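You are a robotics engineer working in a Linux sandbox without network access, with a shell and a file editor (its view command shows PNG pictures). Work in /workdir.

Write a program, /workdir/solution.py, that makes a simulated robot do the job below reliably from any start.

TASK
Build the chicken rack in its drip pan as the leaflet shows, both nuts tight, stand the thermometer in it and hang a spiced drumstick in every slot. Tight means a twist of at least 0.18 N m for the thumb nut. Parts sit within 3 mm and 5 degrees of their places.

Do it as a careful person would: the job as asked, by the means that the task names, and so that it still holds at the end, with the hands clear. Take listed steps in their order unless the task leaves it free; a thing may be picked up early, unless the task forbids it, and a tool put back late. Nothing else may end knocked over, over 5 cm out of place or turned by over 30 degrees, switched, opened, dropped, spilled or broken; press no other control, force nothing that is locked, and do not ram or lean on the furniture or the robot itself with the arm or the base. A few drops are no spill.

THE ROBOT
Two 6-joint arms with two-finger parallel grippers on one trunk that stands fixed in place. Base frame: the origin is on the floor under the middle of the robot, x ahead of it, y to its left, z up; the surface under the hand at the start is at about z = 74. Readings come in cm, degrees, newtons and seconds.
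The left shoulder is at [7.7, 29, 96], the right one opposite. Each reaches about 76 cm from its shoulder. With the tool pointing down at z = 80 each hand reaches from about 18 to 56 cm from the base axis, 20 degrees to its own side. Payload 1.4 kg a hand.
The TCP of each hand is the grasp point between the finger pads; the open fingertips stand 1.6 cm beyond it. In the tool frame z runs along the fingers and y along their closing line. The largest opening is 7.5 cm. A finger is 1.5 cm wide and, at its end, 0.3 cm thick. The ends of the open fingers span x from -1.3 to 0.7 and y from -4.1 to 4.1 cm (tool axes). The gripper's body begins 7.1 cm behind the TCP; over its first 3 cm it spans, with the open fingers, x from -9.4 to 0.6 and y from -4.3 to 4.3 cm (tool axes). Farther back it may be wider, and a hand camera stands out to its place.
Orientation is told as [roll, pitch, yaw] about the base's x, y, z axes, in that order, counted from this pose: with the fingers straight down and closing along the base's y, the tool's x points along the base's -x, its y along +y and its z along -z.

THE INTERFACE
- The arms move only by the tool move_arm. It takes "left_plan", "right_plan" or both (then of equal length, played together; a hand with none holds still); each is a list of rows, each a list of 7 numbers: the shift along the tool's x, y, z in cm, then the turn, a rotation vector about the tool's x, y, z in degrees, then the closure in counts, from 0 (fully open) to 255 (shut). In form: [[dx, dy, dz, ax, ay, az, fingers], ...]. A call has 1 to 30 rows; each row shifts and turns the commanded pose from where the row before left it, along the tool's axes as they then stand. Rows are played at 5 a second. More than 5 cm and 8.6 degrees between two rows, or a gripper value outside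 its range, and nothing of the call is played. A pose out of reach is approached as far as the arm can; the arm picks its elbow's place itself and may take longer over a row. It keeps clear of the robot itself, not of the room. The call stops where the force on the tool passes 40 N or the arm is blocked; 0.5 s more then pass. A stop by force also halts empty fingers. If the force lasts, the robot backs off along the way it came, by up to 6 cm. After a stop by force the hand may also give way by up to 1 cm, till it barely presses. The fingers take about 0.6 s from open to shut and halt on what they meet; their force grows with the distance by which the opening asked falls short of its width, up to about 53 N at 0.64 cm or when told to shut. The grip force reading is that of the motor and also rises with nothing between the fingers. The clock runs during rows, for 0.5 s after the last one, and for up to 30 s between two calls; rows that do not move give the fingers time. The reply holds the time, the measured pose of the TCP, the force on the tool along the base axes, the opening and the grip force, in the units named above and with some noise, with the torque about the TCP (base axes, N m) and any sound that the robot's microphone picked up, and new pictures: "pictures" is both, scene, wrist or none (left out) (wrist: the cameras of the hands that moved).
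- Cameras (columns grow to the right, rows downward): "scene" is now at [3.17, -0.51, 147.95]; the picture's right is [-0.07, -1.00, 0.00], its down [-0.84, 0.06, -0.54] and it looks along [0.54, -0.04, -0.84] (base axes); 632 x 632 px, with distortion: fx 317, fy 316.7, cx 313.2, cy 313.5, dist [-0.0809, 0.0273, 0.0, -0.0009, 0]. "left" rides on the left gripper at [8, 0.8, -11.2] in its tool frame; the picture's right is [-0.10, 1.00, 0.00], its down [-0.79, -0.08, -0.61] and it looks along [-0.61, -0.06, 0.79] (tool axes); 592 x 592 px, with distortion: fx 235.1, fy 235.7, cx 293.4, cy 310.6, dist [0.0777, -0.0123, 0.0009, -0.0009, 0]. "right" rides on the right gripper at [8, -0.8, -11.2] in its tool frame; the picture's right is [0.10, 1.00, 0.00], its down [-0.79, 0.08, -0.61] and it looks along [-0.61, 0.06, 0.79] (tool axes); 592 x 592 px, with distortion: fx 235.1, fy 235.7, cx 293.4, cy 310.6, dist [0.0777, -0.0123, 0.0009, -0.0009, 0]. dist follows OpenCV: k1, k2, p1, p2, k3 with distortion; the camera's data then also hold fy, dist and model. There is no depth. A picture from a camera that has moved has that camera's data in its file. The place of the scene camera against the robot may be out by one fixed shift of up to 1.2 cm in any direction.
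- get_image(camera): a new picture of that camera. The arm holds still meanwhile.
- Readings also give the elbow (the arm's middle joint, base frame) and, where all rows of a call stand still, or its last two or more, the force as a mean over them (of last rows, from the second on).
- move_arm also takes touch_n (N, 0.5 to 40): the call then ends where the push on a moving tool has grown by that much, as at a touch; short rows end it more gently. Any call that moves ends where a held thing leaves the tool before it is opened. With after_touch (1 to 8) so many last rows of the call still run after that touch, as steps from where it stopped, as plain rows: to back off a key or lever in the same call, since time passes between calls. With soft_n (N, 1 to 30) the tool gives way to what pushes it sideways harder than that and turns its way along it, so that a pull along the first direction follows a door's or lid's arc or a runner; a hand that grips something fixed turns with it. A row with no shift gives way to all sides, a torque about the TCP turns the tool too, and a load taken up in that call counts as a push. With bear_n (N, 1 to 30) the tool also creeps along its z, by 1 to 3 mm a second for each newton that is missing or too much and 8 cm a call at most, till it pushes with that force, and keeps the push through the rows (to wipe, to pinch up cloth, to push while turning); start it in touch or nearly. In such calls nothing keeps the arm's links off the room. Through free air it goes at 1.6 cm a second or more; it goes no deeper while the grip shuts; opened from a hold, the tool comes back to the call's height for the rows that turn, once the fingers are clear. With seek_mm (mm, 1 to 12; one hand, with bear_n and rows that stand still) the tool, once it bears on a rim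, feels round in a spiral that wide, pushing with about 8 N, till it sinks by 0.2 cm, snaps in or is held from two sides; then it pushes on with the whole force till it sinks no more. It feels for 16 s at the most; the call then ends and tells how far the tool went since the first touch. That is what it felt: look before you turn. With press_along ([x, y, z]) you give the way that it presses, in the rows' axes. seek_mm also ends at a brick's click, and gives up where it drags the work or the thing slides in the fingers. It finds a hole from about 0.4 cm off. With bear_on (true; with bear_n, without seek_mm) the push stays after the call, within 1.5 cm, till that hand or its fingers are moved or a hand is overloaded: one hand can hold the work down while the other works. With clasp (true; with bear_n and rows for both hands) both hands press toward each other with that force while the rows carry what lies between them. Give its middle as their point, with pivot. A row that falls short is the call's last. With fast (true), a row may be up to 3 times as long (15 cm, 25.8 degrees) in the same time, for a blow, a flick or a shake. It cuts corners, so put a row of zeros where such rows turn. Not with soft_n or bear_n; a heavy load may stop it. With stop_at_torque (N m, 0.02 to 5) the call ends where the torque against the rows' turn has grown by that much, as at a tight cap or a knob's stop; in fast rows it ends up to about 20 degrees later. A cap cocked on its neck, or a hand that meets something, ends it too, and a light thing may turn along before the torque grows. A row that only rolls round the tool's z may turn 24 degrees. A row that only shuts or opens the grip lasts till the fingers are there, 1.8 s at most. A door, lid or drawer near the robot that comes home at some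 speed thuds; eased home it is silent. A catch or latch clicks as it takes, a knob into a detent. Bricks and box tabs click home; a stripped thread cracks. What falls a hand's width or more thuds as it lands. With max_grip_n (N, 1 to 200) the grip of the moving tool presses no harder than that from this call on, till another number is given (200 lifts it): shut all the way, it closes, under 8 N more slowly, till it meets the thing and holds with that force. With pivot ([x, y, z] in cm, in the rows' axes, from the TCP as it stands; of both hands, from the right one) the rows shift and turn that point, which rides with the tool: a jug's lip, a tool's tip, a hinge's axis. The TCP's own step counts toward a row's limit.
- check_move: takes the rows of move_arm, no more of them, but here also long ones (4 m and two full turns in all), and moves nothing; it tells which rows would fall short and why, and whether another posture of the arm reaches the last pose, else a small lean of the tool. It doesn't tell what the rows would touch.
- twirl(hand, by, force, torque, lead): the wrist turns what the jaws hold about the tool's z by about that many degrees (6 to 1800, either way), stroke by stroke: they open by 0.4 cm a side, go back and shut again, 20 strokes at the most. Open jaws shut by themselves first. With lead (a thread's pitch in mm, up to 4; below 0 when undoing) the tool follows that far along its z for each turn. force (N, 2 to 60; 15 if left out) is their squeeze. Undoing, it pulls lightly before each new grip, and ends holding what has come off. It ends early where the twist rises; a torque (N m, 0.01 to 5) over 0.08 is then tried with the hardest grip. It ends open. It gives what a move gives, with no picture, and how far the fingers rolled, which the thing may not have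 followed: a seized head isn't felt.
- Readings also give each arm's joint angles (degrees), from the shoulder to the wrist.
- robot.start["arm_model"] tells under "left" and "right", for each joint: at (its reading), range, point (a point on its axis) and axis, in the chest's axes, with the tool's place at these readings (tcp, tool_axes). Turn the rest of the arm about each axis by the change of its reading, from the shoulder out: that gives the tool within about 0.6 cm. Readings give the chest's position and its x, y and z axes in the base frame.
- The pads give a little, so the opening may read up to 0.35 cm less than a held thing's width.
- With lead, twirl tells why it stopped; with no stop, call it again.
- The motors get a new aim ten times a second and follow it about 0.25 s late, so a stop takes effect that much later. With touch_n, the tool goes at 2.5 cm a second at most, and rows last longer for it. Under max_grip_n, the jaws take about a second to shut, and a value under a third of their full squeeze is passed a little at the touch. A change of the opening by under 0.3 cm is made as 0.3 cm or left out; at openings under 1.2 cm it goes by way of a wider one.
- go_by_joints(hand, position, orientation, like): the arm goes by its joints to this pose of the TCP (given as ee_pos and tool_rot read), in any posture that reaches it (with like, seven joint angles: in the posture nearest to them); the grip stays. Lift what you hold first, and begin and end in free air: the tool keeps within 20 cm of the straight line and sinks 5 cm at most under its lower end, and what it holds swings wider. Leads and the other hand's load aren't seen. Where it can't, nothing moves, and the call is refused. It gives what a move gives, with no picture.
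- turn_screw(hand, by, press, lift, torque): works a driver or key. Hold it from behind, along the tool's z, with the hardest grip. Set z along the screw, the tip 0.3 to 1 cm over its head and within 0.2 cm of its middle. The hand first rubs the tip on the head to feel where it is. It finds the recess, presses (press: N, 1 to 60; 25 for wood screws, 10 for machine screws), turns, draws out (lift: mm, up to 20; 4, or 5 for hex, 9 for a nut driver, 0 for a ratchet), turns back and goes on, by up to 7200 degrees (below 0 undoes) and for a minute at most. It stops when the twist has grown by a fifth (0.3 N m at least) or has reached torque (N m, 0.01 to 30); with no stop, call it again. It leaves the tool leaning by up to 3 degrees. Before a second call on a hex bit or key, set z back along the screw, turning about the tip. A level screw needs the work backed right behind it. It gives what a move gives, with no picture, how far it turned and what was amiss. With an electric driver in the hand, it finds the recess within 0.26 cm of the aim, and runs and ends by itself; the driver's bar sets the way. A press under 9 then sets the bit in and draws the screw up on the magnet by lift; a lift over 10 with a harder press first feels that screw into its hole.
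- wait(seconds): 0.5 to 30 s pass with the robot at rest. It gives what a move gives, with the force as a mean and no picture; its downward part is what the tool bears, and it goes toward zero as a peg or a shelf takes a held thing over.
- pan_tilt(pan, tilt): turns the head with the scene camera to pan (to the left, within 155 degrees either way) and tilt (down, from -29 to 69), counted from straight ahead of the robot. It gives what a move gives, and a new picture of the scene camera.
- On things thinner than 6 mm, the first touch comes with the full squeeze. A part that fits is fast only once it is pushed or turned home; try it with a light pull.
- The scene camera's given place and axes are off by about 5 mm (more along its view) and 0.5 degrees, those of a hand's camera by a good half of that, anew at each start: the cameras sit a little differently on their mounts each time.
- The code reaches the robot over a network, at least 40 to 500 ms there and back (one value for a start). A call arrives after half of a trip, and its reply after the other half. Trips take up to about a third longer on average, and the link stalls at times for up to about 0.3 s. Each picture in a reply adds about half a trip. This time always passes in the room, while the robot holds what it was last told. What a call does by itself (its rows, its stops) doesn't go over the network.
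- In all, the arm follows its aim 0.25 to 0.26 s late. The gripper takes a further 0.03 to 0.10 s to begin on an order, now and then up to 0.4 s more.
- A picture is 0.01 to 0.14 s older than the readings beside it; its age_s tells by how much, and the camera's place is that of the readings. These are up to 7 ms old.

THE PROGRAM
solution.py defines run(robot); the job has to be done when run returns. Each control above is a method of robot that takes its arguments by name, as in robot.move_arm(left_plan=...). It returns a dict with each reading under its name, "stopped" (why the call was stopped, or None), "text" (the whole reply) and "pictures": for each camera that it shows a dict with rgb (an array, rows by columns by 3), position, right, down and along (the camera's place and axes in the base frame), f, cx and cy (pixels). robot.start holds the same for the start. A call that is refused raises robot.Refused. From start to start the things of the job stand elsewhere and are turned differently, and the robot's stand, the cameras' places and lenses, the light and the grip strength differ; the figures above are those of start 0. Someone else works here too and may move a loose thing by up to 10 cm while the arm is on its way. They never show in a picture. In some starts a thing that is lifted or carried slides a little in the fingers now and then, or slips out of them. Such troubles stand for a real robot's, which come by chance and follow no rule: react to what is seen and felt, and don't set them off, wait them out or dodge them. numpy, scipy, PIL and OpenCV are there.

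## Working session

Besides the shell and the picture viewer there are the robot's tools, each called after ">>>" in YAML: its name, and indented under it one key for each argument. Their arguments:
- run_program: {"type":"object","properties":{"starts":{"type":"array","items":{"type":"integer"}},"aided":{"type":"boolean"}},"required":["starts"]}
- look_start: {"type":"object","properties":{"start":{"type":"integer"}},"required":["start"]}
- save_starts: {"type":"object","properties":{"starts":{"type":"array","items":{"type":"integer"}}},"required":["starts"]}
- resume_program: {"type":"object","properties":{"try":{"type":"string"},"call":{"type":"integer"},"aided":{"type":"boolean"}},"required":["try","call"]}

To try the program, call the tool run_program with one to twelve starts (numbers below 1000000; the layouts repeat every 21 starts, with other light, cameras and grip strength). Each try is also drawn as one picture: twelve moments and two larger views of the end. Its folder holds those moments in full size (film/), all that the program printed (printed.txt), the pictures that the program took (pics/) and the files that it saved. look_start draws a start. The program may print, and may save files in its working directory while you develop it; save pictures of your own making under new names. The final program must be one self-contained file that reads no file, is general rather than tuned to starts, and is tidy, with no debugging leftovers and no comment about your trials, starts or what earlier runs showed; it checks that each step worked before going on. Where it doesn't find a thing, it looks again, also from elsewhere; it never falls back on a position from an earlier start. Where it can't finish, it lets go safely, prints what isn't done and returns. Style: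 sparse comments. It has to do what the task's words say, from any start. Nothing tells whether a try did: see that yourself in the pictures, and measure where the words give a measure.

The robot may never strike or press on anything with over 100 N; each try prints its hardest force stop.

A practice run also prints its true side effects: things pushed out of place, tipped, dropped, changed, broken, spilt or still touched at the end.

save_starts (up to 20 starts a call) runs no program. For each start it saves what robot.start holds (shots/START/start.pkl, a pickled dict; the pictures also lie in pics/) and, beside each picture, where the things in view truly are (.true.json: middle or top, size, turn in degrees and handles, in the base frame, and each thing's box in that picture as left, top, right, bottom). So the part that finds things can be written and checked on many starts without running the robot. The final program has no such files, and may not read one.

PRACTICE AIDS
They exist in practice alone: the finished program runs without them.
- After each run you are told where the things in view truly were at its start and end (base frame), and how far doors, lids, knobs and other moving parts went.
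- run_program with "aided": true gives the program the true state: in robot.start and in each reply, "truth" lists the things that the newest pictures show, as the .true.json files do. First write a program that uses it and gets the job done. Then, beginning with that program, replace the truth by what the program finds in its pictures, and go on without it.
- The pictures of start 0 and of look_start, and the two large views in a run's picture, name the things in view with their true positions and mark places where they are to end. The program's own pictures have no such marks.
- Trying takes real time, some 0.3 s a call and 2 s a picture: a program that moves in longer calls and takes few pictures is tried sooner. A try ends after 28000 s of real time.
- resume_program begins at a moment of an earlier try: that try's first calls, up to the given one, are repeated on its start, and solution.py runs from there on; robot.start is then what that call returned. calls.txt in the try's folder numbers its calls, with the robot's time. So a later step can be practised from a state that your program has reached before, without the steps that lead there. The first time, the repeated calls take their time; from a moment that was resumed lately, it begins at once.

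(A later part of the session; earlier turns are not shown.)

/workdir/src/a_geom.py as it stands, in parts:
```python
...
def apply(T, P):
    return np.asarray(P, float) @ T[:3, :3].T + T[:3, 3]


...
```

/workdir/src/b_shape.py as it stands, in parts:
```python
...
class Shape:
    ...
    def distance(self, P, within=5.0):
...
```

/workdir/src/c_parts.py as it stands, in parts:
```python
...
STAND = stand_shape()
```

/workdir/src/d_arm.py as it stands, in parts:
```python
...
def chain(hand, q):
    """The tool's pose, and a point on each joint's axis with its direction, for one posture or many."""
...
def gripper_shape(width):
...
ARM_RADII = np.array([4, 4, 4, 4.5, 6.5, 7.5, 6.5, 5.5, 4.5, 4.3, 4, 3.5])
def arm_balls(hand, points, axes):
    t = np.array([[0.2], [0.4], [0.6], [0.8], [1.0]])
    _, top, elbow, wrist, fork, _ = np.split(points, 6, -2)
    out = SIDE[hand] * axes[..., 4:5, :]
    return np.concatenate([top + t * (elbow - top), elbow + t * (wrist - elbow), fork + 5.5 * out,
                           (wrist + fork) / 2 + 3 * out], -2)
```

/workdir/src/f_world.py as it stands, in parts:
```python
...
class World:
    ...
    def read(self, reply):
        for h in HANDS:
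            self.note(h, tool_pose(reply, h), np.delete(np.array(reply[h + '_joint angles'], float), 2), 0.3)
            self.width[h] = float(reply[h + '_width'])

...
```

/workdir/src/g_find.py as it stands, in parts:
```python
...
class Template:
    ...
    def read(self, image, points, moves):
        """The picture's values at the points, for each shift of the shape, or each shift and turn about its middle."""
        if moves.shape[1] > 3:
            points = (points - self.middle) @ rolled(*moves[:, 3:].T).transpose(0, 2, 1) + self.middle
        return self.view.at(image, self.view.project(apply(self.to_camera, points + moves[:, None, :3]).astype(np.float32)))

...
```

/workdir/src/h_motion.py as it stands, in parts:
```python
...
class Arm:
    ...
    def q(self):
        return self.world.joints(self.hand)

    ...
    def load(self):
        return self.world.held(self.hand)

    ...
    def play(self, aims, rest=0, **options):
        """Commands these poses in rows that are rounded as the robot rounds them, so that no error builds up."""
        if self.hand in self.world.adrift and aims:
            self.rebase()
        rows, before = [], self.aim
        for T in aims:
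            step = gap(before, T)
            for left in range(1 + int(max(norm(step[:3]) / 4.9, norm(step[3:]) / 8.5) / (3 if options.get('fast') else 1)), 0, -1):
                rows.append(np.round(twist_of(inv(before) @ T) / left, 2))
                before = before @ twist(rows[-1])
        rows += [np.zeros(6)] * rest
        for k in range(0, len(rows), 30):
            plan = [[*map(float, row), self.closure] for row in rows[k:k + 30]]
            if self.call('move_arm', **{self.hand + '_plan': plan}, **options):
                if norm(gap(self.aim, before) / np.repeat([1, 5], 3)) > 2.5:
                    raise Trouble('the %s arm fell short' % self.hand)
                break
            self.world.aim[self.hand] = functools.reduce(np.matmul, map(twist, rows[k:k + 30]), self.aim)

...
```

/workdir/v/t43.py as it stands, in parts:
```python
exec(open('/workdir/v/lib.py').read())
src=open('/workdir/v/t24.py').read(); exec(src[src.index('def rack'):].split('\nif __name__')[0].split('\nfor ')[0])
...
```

```bash
cd /workdir; sed -n '/^def stand_shape/,/return s/p;/^def gripper_shape/,/return s/p' src/c_parts.py; grep -n "gripper_shape" -A32 src/d_arm.py | head -90; cat > v/t52.py <<'E'
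exec(open('/workdir/v/lib.py').read())
def room(h,q,width):
    T,points,axes=chain(h,q); own=gripper_shape(round(width,1)).balls
    P=np.r_[arm_balls(h,points,axes),apply(T,own[:,:3])]; r=np.r_[ARM_RADII,own[:,3]]
    d=STAND.distance(P,r+20)-r; d[:3]=99; n=len(ARM_RADII); i=d[:n].argmin(); k=n+d[n:].argmin()
    return d[i],i,P[i],d[k],own[k-n],P[k]
ok=[]
for d in sorted(glob.glob('/workdir/runs/03[0-5]_*/log.pkl')):
    L=pickle.load(open(d,'rb')); best=[9,9]
    for n,(name,kw,r) in enumerate(L):
        if name!='move_arm': continue
        h='left' if 'left_plan' in kw else 'right'; q=np.delete(np.array(r[h+'_joint angles'],float),2)
        if "robot's body" in r['text']:
            a=room(h,q,r[h+'_width']); t=r['text'][r['text'].index('can: row')+5:].split('\n')[0].replace("the arm would meet the robot's body;",'')
            print(d.split('/')[3][1:],n,h[0],q.round(),'arm %.1f #%d'%a[:2],a[2].round(),'hand %.1f'%a[3],a[4].round(),a[5].round(),t.split('(')[0][:16],'/',len(kw[h+'_plan']))
E
v/py v/t52.py | sed 's/\. / /g; s/  */ /g'
```

```text
def stand_shape():
    s = Shape()
    s.block(-15, 15.3, -40.3, 40.3, 70, 91)
    s.block(-4, 3, -4, 4, 90, 135)
    return s
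79:def gripper_shape(width):
80-    s = Shape(0.25)
81-    for a in (1, -1):
82-        def at(x, y, z):
83-            return np.array([x, a * (y + width / 2), z])
84-        s.edge(at(0.567, 0.277, TIP), at(0.615, 0.736, -1.12), a * Y, X, DARK, FACE)
85-        s.edge(at(0.615, 0.736, -1.12), at(0.648, 2.32, -5), a * Y, X, DARK, FACE)
86-        s.edge(at(-0.6, -0.03, TIP), at(-5.23, 0.22, -3.72), -a * Y, X, DARK, FACE)
87-        s.edge(at(0.567, -0.03, TIP), at(0.567, 0.277, TIP), Z, X, DARK, FACE)
88-        s.solid([at(x, y, TIP) for x in (-0.6, 0.57) for y in (0, 0.28)]
89-                + [at(x, y, -6) for x in (-7.4, 0.65) for y in (0.3, 2.8)])
90-        for x, y, z, r in [(0.35, 0.15, 1.35, 0.25), (-0.45, 0.15, 1.35, 0.25), (0.3, 0.25, 0.5, 0.3),
91-                           (-1.2, 0.25, 0.5, 0.3), (0.25, 0.35, -0.5, 0.35), (-2, 0.35, -0.5, 0.4),
92-                           (0.1, 0.6, -1.7, 0.5), (-3, 0.6, -1.8, 0.55), (-1.4, 0.6, -1.8, 0.55),
93-                           (-0.2, 1, -3.2, 0.8), (-4, 1, -3.3, 0.9), (-0.6, 1.5, -5.2, 1.3), (-3, 1.5, -5.2, 1.3),
94-                           (-5.6, 1.5, -5.2, 1.3), (-8, 1.4, -6.8, 1.4)]:
95-            s.beads(at(x, y, z), at(x, y, z), 1, r - 0.35 * (z > -2))
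96-    half = max(4.3, width / 2 + 2.8)
97-    s.block(-9.4, 0.65, -half, half, -7.2, -5.4)
98-    s.block(-9.4, 0.4, -4.5, 4.5, -8.7, -7.1)
99-    s.solid([p + [-4.4, 0, z] for p in 3.1 * circle(10) for z in (-8.5, -20)])
100-    for x in (-1, -4.4, -7.8):
101-        s.beads((x, -3, -7.3), (x, 3, -7.3), 3, 1.7)
102-    s.beads((-4.4, 0, -11), (-4.4, 0, -17), 3, 3.3)
103-    s.beads((0, 0, -12.1), (6, 0, -12.1), 4, 1.1)
104-    s.beads((8.7, 0, -12.1), (8.7, 0, -12.1), 1, 2.2)
105-    return s
106-
107-
108-ARM_RADII = np.array([4, 4, 4, 4.5, 6.5, 7.5, 6.5, 5.5, 4.5, 4.3, 4, 3.5])
109-
110-
111-def arm_balls(hand, points, axes):
33_start25 402 r [-49 45 117 54 90 0.] arm 5.8 #7 [ 25 -52 102.] hand -0.3 [ 9 0 -12 2.] [ 17 -42 91.] row 4 / 9
33_start25 943 r [ 69 46 79 30 70 -12.] arm 3.9 #4 [ 13 -11 115.] hand 1.0 [-1 3 -7 2.] [18 16 90.] row 2 / 7
35_start67 347 r [-26 39 124 51 104 -17.] arm 8.8 #7 [ 30 -42 103.] hand -0.3 [ 9 0 -12 2.] [ 17 -41 93.] row 6 / 9
35_start67 737 l [ 73 56 67 13 79 -14.] arm 3.4 #4 [ 13 7 111.] hand 1.2 [-8 -3 -7 1.] [ 18 -30 93.] row 25 / 26
35_start67 899 l [ 42 9 139 39 83 -52.] arm 7.1 #11 [ 26 12 100.] hand 1.2 [-6 -3 -5 1.] [18 14 86.] row 3 / 7
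35_start67 902 l [ 42 10 139 39 83 -52.] arm 7.1 #11 [ 26 12 100.] hand 1.1 [-6 -3 -5 1.] [18 14 86.] row 4 / 6
35_start67 904 l [ 42 10 139 38 83 -52.] arm 7.2 #11 [ 26 12 100.] hand 1.2 [-6 -3 -5 1.] [18 14 86.] row 3 / 6
35_start67 906 l [ 42 10 139 38 83 -52.] arm 6.9 #11 [ 26 12 100.] hand 1.0 [-6 -3 -5 1.] [18 13 86.] row 3 / 6
35_start67 908 l [ 42 10 139 38 83 -51.] arm 6.9 #11 [ 26 12 100.] hand 1.0 [-6 -3 -5 1.] [18 13 86.] row 3 / 6
35_start67 910 l [ 42 10 140 38 83 -51.] arm 6.9 #11 [ 26 12 100.] hand 1.0 [-6 -3 -5 1.] [18 13 86.] row 1 / 4
35_start67 912 l [ 42 10 140 38 83 -51.] arm 6.8 #11 [ 26 12 100.] hand 0.9 [-6 -3 -5 1.] [18 13 86.] row 1 / 8
35_start67 923 r [ 70 53 65 45 72 -14.] arm 4.5 #4 [ 14 -8 112.] hand 1.1 [-1 3 -7 2.] [18 17 90.] row 3 / 7
35_start67 930 r [68 39 95 11 68 -9.] arm 3.4 #4 [ 13 -13 116.] hand 0.7 [-1 3 -7 2.] [18 15 89.] row 4 / 7
35_start67 933 r [68 40 95 11 68 -9.] arm 3.6 #4 [ 13 -13 116.] hand 1.1 [-1 3 -7 2.] [18 15 89.] row 4 / 6
35_start67 935 r [68 39 95 11 68 -9.] arm 3.5 #4 [ 13 -13 116.] hand 0.9 [-1 3 -7 2.] [18 15 89.] row 1 / 6
35_start67 937 r [68 40 95 10 68 -9.] arm 3.6 #4 [ 13 -13 116.] hand 1.2 [-1 3 -7 2.] [18 15 89.] row 4 / 6
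35_start67 939 r [68 39 95 10 68 -9.] arm 3.5 #4 [ 13 -13 116.] hand 1.0 [-1 3 -7 2.] [18 15 89.] row 1 / 6
35_start67 941 r [68 40 95 11 68 -9.] arm 3.7 #4 [ 13 -13 116.] hand 1.2 [-1 3 -7 2.] [18 15 89.] row 4 / 6
35_start67 943 r [68 40 95 11 68 -9.] arm 3.6 #4 [ 13 -12 116.] hand 1.0 [-1 3 -7 2.] [18 15 88.] row 2 / 8
35_start67 953 l [ 42 9 140 38 83 -52.] arm 7.0 #11 [ 26 12 100.] hand 1.1 [-6 -3 -5 1.] [18 14 86.] row 3 / 7
35_start67 956 l [ 42 10 140 37 83 -52.] arm 7.1 #11 [ 26 12 100.] hand 1.2 [-6 -3 -5 1.] [18 14 86.] row 4 / 6
35_start67 958 l [ 43 10 140 37 83 -52.] arm 6.8 #11 [ 26 12 100.] hand 1.0 [-6 -3 -5 1.] [18 13 86.] row 3 / 6
35_start67 960 l [ 42 10 140 37 83 -52.] arm 7.0 #11 [ 26 12 100.] hand 1.2 [-6 -3 -5 1.] [18 14 86.] row 4 / 6
35_start67 962 l [ 42 10 140 37 83 -52.] arm 7.0 #11 [ 26 12 100.] hand 1.2 [-6 -3 -5 1.] [18 14 86.] row 2 / 4
35_start67 965 l [ 42 13 140 35 83 -52.] arm 7.1 #11 [26 12 99.] hand 1.2 [-6 -3 -5 1.] [18 13 85.] row 1 / 7
35_start67 974 r [ 66 31 107 -1 66 -7.] arm 3.4 #5 [ 14 -12 116.] hand 0.9 [-1 3 -7 2.] [18 13 91.] row 11 / 12
35_start67 980 r [ 71 64 43 64 74 -15.] arm 5.1 #4 [ 15 -6 108.] hand 1.1 [-1 3 -7 2.] [18 18 90.] row 3 / 7
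35_start67 984 r [ 69 44 81 30 70 -12.] arm 3.9 #4 [ 13 -11 115.] hand 1.2 [-1 3 -7 2.] [18 16 91.] row 11 / 11
35_start67 987 r [ 69 44 81 29 70 -12.] arm 3.9 #4 [ 13 -11 115.] hand 1.1 [-1 3 -7 2.] [18 16 90.] row 3 / 7
```

```bash
cd /workdir && ls && wc -l src/* x/*
```

```text
ed.py
fin.sh
mk.sh
old
pics
runs
shots
solution.py
src
start0
v
x
    96 src/a_geom.py
   148 src/b_shape.py
   176 src/c_parts.py
   117 src/d_arm.py
   115 src/e_vision.py
   482 src/f_world.py
   181 src/g_find.py
   289 src/h_motion.py
   120 src/i_grasp.py
   185 src/j_look.py
   276 src/k_carry.py
   495 src/l_job.py
    25 x/cal.py
   109 x/dev.py
     7 x/e.py
    58 x/e1.py
   137 x/e2.py
    15 x/e3.py
    34 x/e4.py
    27 x/e5.py
    22 x/e6.py
    38 x/e7.py
    10 x/e8.py
    30 x/e9.py
     7 x/final.py
     7 x/full.py
   129 x/job.py
  3335 total
```

```bash
cd /workdir && cat src/h_motion.py
```

```text
# ---------------------------------------------------------------- moving

# By how many degrees a joint trails its aim: friction, its growth with the load, sag, a bias, and ripples of friction and bias.
DRAG = np.r_[0.38, 0.44, 0.42, 0.57, 0.65, 0.74, 0, 0.14, 0.14, 0.08, 0.19, 0, 0, -0.02, -0.03, -0.01, -0.09, 0, np.zeros(18)]
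DRAG_SD = np.outer([0.08, 0.02, 0.015, 0.08, 0.07, 0.09], [0.8, 1, 1.3, 1.2, 1, 1.2]).ravel()
STRETCHED = 46  # with a straighter elbow the arm follows its aim unsteadily
RUN_UP = 0.7
STIFFNESS = np.radians([80, 80, 80, 10, 10, 10])
LEVER = np.radians([45, 45, 35, 24, 18, 10])
MARGIN = 3.0
SWAY = 1.0


class Trouble(Exception):
    """A step did not work and has to be tried afresh."""


class Dropped(Trouble):
    """The fingers no longer press on what they held."""


def eased(n):
    return 0.5 - 0.5 * np.cos(np.linspace(0, math.pi, n + 1)[1:])


class Arm:
    """Moves one arm between true poses, allowing for its errors and for the friction of its soft joints."""

    def __init__(self, robot, world, hand):
        self.robot, self.world, self.hand = robot, world, hand
        self.other = HANDS[hand == 'left']
        self.closure = self.floor = 0
        self.drag, self.drag_doubt = np.r_[DRAG, 0], np.diag(np.r_[DRAG_SD, 0] ** 2)
        self.mishaps = []
        self.reply = robot.start

    @property
    def q(self):
        return self.world.joints(self.hand)

    @property
    def aim(self):
        return self.world.aim[self.hand]

    @property
    def tool(self):
        return self.world.pose(self.hand)

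    @property
    def load(self):
        return self.world.held(self.hand)

    @property
    def width(self):
        return self.world.width[self.hand]

    @property
    def force(self):
        return np.array(self.reply[self.hand + '_force'])

    def solve(self, T):
        return inverse(self.hand, inv(self.world.base(self.hand)) @ T)

    def balls(self, hand, postures, own):
        T, points, axes = chain(hand, np.asarray(postures))
        centres = np.concatenate([arm_balls(hand, points, axes),
                                  own[:, :3] @ T[:, :3, :3].transpose(0, 2, 1) + T[:, None, :3, 3]], 1)
        return apply(self.world.base(hand), centres.reshape(-1, 3)), np.tile(np.r_[ARM_RADII, own[:, 3]], len(T))

    def clearance(self, postures, width=None, skip=(), load=None, apart=1.5, enough=MARGIN + 1):
        """The least room about the arm and its load at each posture."""
        own = gripper_shape(round(self.width if width is None else width, 1)).balls
        if load:
            own = np.r_[own, np.c_[apply(load.local, load.shape.balls[:, :3]), load.shape.balls[:, 3]]]
        P, r = self.balls(self.hand, postures, own)
        room = STAND.distance(P, r + enough + 1)
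        room = np.minimum(np.maximum(room - 1, np.minimum(room, r + 0.55)), P[:, 2] - self.floor)
        room.reshape(len(postures), -1)[:, :3] = ARM_RADII[:3] + enough
        for t in self.world.things:
            if t.known and t not in skip and t.parent != self.hand:
                room = t.shape.distance(apply(inv(self.world.pose(t)), P), room)
        if apart:
            Q, s = self.balls(self.other, [self.world.joints(self.other)], gripper_shape(OPEN).balls[::2])
            room = np.minimum(room, (cdist(P, Q) - s - apart).min(1))
        return (room - r).reshape(len(postures), -1).min(1)

    def wariness(self, postures):
        """A cost for postures near those in which something went wrong."""
        return sum(2 * np.exp(-np.linalg.norm((postures - q) * LEVER, axis=-1) / 9) for q in self.mishaps)

    def route(self, goal):
        """Postures that lead to the goal by straight moves of the joints, clear of everything."""
        ends, rng = np.array([self.q, goal]), self.world.rng
        room, ups, care = self.clearance(ends, load=self.load), forward(self.hand, ends)[:, 2, :3], 1.0

        def free(a, b):
            Q = np.linspace(a, b, 2 + int(norm((b - a) * LEVER) / 1.5))
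            if self.load and cdist(forward(self.hand, Q)[:, 2, :3], ups).sum(1).max() > norm(ups[0] - ups[1]) + SWAY / care:
                return False
            away = np.linalg.norm((Q[:, None] - ends) * LEVER, axis=2)
            need = (np.minimum(0.7 * room, room - 0.1) + 0.12 * care * away).min(1)
            return (self.clearance(Q, load=self.load) >= np.minimum(need, MARGIN * care)).all()

        def nearest(tree, q):
            return min(tree, key=lambda branch: norm((branch[-1] - q) * LEVER))

        if free(*ends):
            return [goal]
        trees = [[[ends[0]]], [[goal]]]
        for i in range(3000):
            mine, other, care = trees[i % 2], trees[1 - i % 2], max(0.25, 1 - i / 1500)
            aim = ends[0] + rng.random() * (goal - ends[0]) + rng.normal([0, -15, -5, 0, 0, 0], 8 + i % 121 / 4)
            if i % 6 < 2:
                aim = inverse(self.hand, shifted(forward(self.hand, mine[rng.integers(len(mine))][-1]), rng.normal([-6, 0, 3], 4)))
            branch = nearest(mine, aim)
            step = np.clip(aim, *LIMITS.T) - branch[-1]
            q = branch[-1] + step * min(1, rng.choice([5, 12, 30]) / (norm(step * LEVER) + 1e-6))
            if free(branch[-1], q):
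                mine.append(branch + [q])
                rest = nearest(other, q)
                if free(q, rest[-1]):
                    path, short = (mine[-1] + rest[::-1])[::-1 if i % 2 else 1], []
                    while len(path) > 1:
                        path = path[next(k for k in range(len(path) - 1, 0, -1) if k == 1 or free(path[0], path[k])):]
                        short.append(path[0])
                    return short
        raise Trouble('no free way for the %s arm' % self.hand)

    def call(self, control, **arguments):
        """Tells whether the arm fell short of its command."""
        try:
            self.reply = getattr(self.robot, control)(**arguments)
        except self.robot.Refused as refusal:
            raise Trouble(str(refusal)) from None
        self.world.read(self.reply)
        stopped, short = self.reply['stopped'], 'out of reach' in self.reply['text']
        if stopped or short:
            self.world.adrift = set(HANDS)
            self.world.aim.update({h: tool_pose(self.reply, h) for h in (HANDS if stopped else [self.hand])})
        if stopped:
            raise (Dropped if 'left the tool' in stopped else Trouble)(stopped)
        return short

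    def rebase(self):
        """After a stop the commanded pose is not known, so it is set anew to the pose as read."""
        position, orientation, joints = (self.reply[self.hand + key] for key in ('_ee_pos', '_tool_rot', '_joint angles'))
        aim = tool_pose(self.reply, self.hand)
        with contextlib.suppress(Trouble):
            if not self.call('go_by_joints', hand=self.hand, position=position, orientation=orientation, like=joints):
                self.world.aim[self.hand] = aim
                self.world.adrift.discard(self.hand)

    def play(self, aims, rest=0, **options):
        """Commands these poses in rows that are rounded as the robot rounds them, so that no error builds up."""
        if self.hand in self.world.adrift and aims:
            self.rebase()
        rows, before = [], self.aim
        for T in aims:
            step = gap(before, T)
            for left in range(1 + int(max(norm(step[:3]) / 4.9, norm(step[3:]) / 8.5) / (3 if options.get('fast') else 1)), 0, -1):
                rows.append(np.round(twist_of(inv(before) @ T) / left, 2))
                before = before @ twist(rows[-1])
        rows += [np.zeros(6)] * rest
        for k in range(0, len(rows), 30):
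            plan = [[*map(float, row), self.closure] for row in rows[k:k + 30]]
            if self.call('move_arm', **{self.hand + '_plan': plan}, **options):
                if norm(gap(self.aim, before) / np.repeat([1, 5], 3)) > 2.5:
                    raise Trouble('the %s arm fell short' % self.hand)
                break
            self.world.aim[self.hand] = functools.reduce(np.matmul, map(twist, rows[k:k + 30]), self.aim)

    def lead(self, q, side):
        """How the lead of the aim over each joint, as it slides to that side, depends on the drag."""
        burden = self.world.burden(self.hand, q) / STIFFNESS
        own = weight_torque(self.hand, q) / STIFFNESS
        terms = side, side * abs(own + self.drag[-1] * burden), own, np.ones(6), side, np.ones(6)
        return np.c_[np.hstack([np.diag(term) for term in terms]), -burden]

    def expect(self, mass):
        self.drag_doubt[-1] = self.drag_doubt[:, -1] = 0
        self.drag[-1], self.drag_doubt[-1, -1] = mass, (0.4 * mass) ** 2

    def learn(self, moved, run):
        """Updates the drag after a free move; run is how far each joint went since it last turned round."""
        keep = np.r_[np.ones(24), np.tile(np.exp(-abs(moved) / 25 - abs(moved).max() / 80 - 0.1 * (run != 0)), 2), 1]
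        self.drag *= keep
        P = self.drag_doubt * np.outer(keep, keep) + np.diag((1 - keep ** 2) * np.r_[DRAG_SD, 0] ** 2)
        slid = (abs(run) > 0.9 * RUN_UP) & (self.q[2] > 36)
        H = self.lead(self.world.q[self.hand], np.sign(run))[slid]
        trail = (inverse(self.hand, self.aim) - inverse(self.hand, self.world.told[self.hand]))[slid]
        surprise, weight = trail - H @ self.drag, np.linalg.inv(H @ P @ H.T + 0.15 ** 2 * np.eye(len(H)))
        untouched = surprise @ weight @ surprise < 30
        untouched or say('  touched %.0f' % (surprise @ weight @ surprise), surprise, self.force, self.q[2].round())  # DEV
        K = P @ H.T @ weight * untouched
        self.drag += K @ np.clip(surprise, -0.7, 0.7)
        self.drag[:-1] = np.clip(self.drag[:-1], DRAG - 4 * DRAG_SD, DRAG + 4 * DRAG_SD)
        self.drag_doubt = P - K @ H @ P

    def follow(self, path, rest=1, push=None, point=(0, 0, 0), **options):
        """Leads the joints through true postures, one for each row; a push, even of nought, means that it may touch."""
        world, hand = self.world, self.hand
        start, before, slack = world.q[hand], self.q, world.side[hand]
        frame = world.told[hand] @ inv(forward(hand, start))
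        side, run, aims = np.zeros(6), np.zeros(6), []
        for true, force in zip(path, np.zeros((len(path), 3)) + (0 if push is None else push)):
            step, before = true - before, true
            run = np.where(run * step < 0, 0, run) + step
            side, slack = np.clip(side + step / 0.08, -1, 1), np.clip(slack + step / 0.05, -1, 1)
            q = true - world.joint_error(hand, true, slack)
            aim = q + self.lead(q, side) @ self.drag + force_torque(hand, q, force, point) / STIFFNESS
            aims.append(frame @ forward(hand, np.clip(aim, LIMITS[:, 0] - 2.5, LIMITS[:, 1] + 2.5)))
        self.play(aims, rest, **options)
        self.learn(world.q[hand] - start, run * (push is None and hand not in world.adrift))

    def travel(self, goal):
        start = self.q
        for q in self.route(goal):
            rows = max(abs(q - start).max() / 4.5, norm((q - start) * LEVER) / 2.8)
            stops = np.linspace(start, q, 2 + int(rows / 22))
            for a, b in zip(stops, stops[1:]):
                self.follow([a + t * (b - a) for t in eased(3 + int(rows / (len(stops) - 1)))], 0)
            start = q

    def glide(self, goal, pace=0.7, push=None, point=(0, 0, 0)):
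        """A slow straight move of the tool."""
        A, B = self.tool @ pose(point), goal @ pose(point)
        way = gap(A, B)
        steps = eased(3 + int(max(norm(way[:3]), norm(way[3:]) / 6) / pace))
        path = self.solve(np.array([between(A, B, t) @ inv(pose(point)) for t in steps]))
        if spare(path).min() < -5 and norm(gap(self.world.base(self.hand) @ forward(self.hand, np.clip(path[-1], *LIMITS.T)), goal)[:3]) > 1.2:
            raise Trouble('that is beyond the reach of the %s arm' % self.hand)
        self.follow(path, 1, push, point)

    def shift(self, way):
        """Moves the tool straight, as far along the way as the arm reaches."""
        goals = np.array([shifted(self.tool, t * way) for t in np.linspace(1, 0.2, 9)])
        self.glide(goals[np.argmax(np.minimum(spare(self.solve(goals)).min(1), -3))])

    def rates(self, point):
        return jacobian(self.hand, self.q, apply(forward(self.hand, self.q), point))

    def settle(self, goal, point, within, along=Z, tries=5):
        """Corrects by as few joints as will do, until a point of the tool lies on the given line through its goal."""
        scale = np.eye(6)
        scale[:2, 2] = -along[:2] / along[2]
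        scale /= np.array(within)[:, None] * (1 + 1.5 * ramp(self.q[2], STRETCHED + 4, STRETCHED - 4))
        first = abs(scale @ gap(self.tool, goal, point)).max()
        for k in range(tries):
            miss, J = scale @ gap(self.tool, goal, point), scale @ self.rates(point)
            if abs(miss).max() < 1 + 0.1 * k:
                break
            steps = [np.linalg.solve(J.T @ J + np.diag(reluctance), J.T @ miss)
                     for reluctance in itertools.product((0.1, 1e9), repeat=6)]
            scatter = 0.1 * np.linalg.norm(J, axis=0) * [1, 1.6, 2, 1.2, 1, 1] + 0.15
            self.nudge(min(steps, key=lambda s: norm(np.r_[miss - J @ s, scatter[abs(s) > 1e-3], 0.2 * s])))
        return first

    def nudge(self, step):
        """A joint sticks in a short step, so it takes a run-up from the side from which it came last."""
        goal = self.q + step * min(1, 4 / (abs(step).max() + 1e-9))
        short = (abs(step) > 1e-3) & (abs(step) < RUN_UP)
        start = np.where(short, goal - np.copysign(RUN_UP + 0.5 * abs(step), self.world.side[self.hand]), self.q)
        self.follow([start] * (2 if short.any() else 0) + [start + t * (goal - start) for t in eased(3)])

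    def dip(self, depth, point):
        """Lowers a point of the tool by the shoulder alone, so that no other joint slips."""
        step = -depth / self.rates(point)[2, 1] * np.eye(6)[1]
        self.follow([self.q + t * step for t in eased(4)], 1, 0 * Z)

    def stir(self, goal, point, size, force, swing=0):
        """Bears down lightly on a point of the tool and leads it round a growing spiral, turning to and fro."""
        give = 0.573 * (self.rates(point)[2] ** 2 / STIFFNESS).sum()
        t = np.linspace(0.1, 1, 27)
        u = t[:, None] * (Rz(1080 * t + self.world.rng.uniform(0, 360)) @ X)
        u = np.r_[u, [0.3 * u[-1], 0 * Z]]
        push = force * np.cross(Z, u) * np.sign(size) - min(1.3 + 0.3 / give, 6) * Z
        turns = Rz(swing * np.sin(np.linspace(0, 2 * math.pi, len(u))))
        path = [pose(apply(goal, point) + v * size, R @ goal[:3, :3]) @ inv(pose(point)) for v, R in zip(u, turns)]
        self.follow(self.solve(np.array(path)), 1, push, point)

    def press(self, force, point=PAD):
        """Holds the posture and gives that force; with none, nothing springs when the fingers open."""
        self.follow([self.q], 0, force, point)

    def jaws(self, width, force=200):
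        self.closure = int(np.clip(round(255 * (1 - width / OPEN)), 0, 255))
        self.play([], 1, max_grip_n=force)
```

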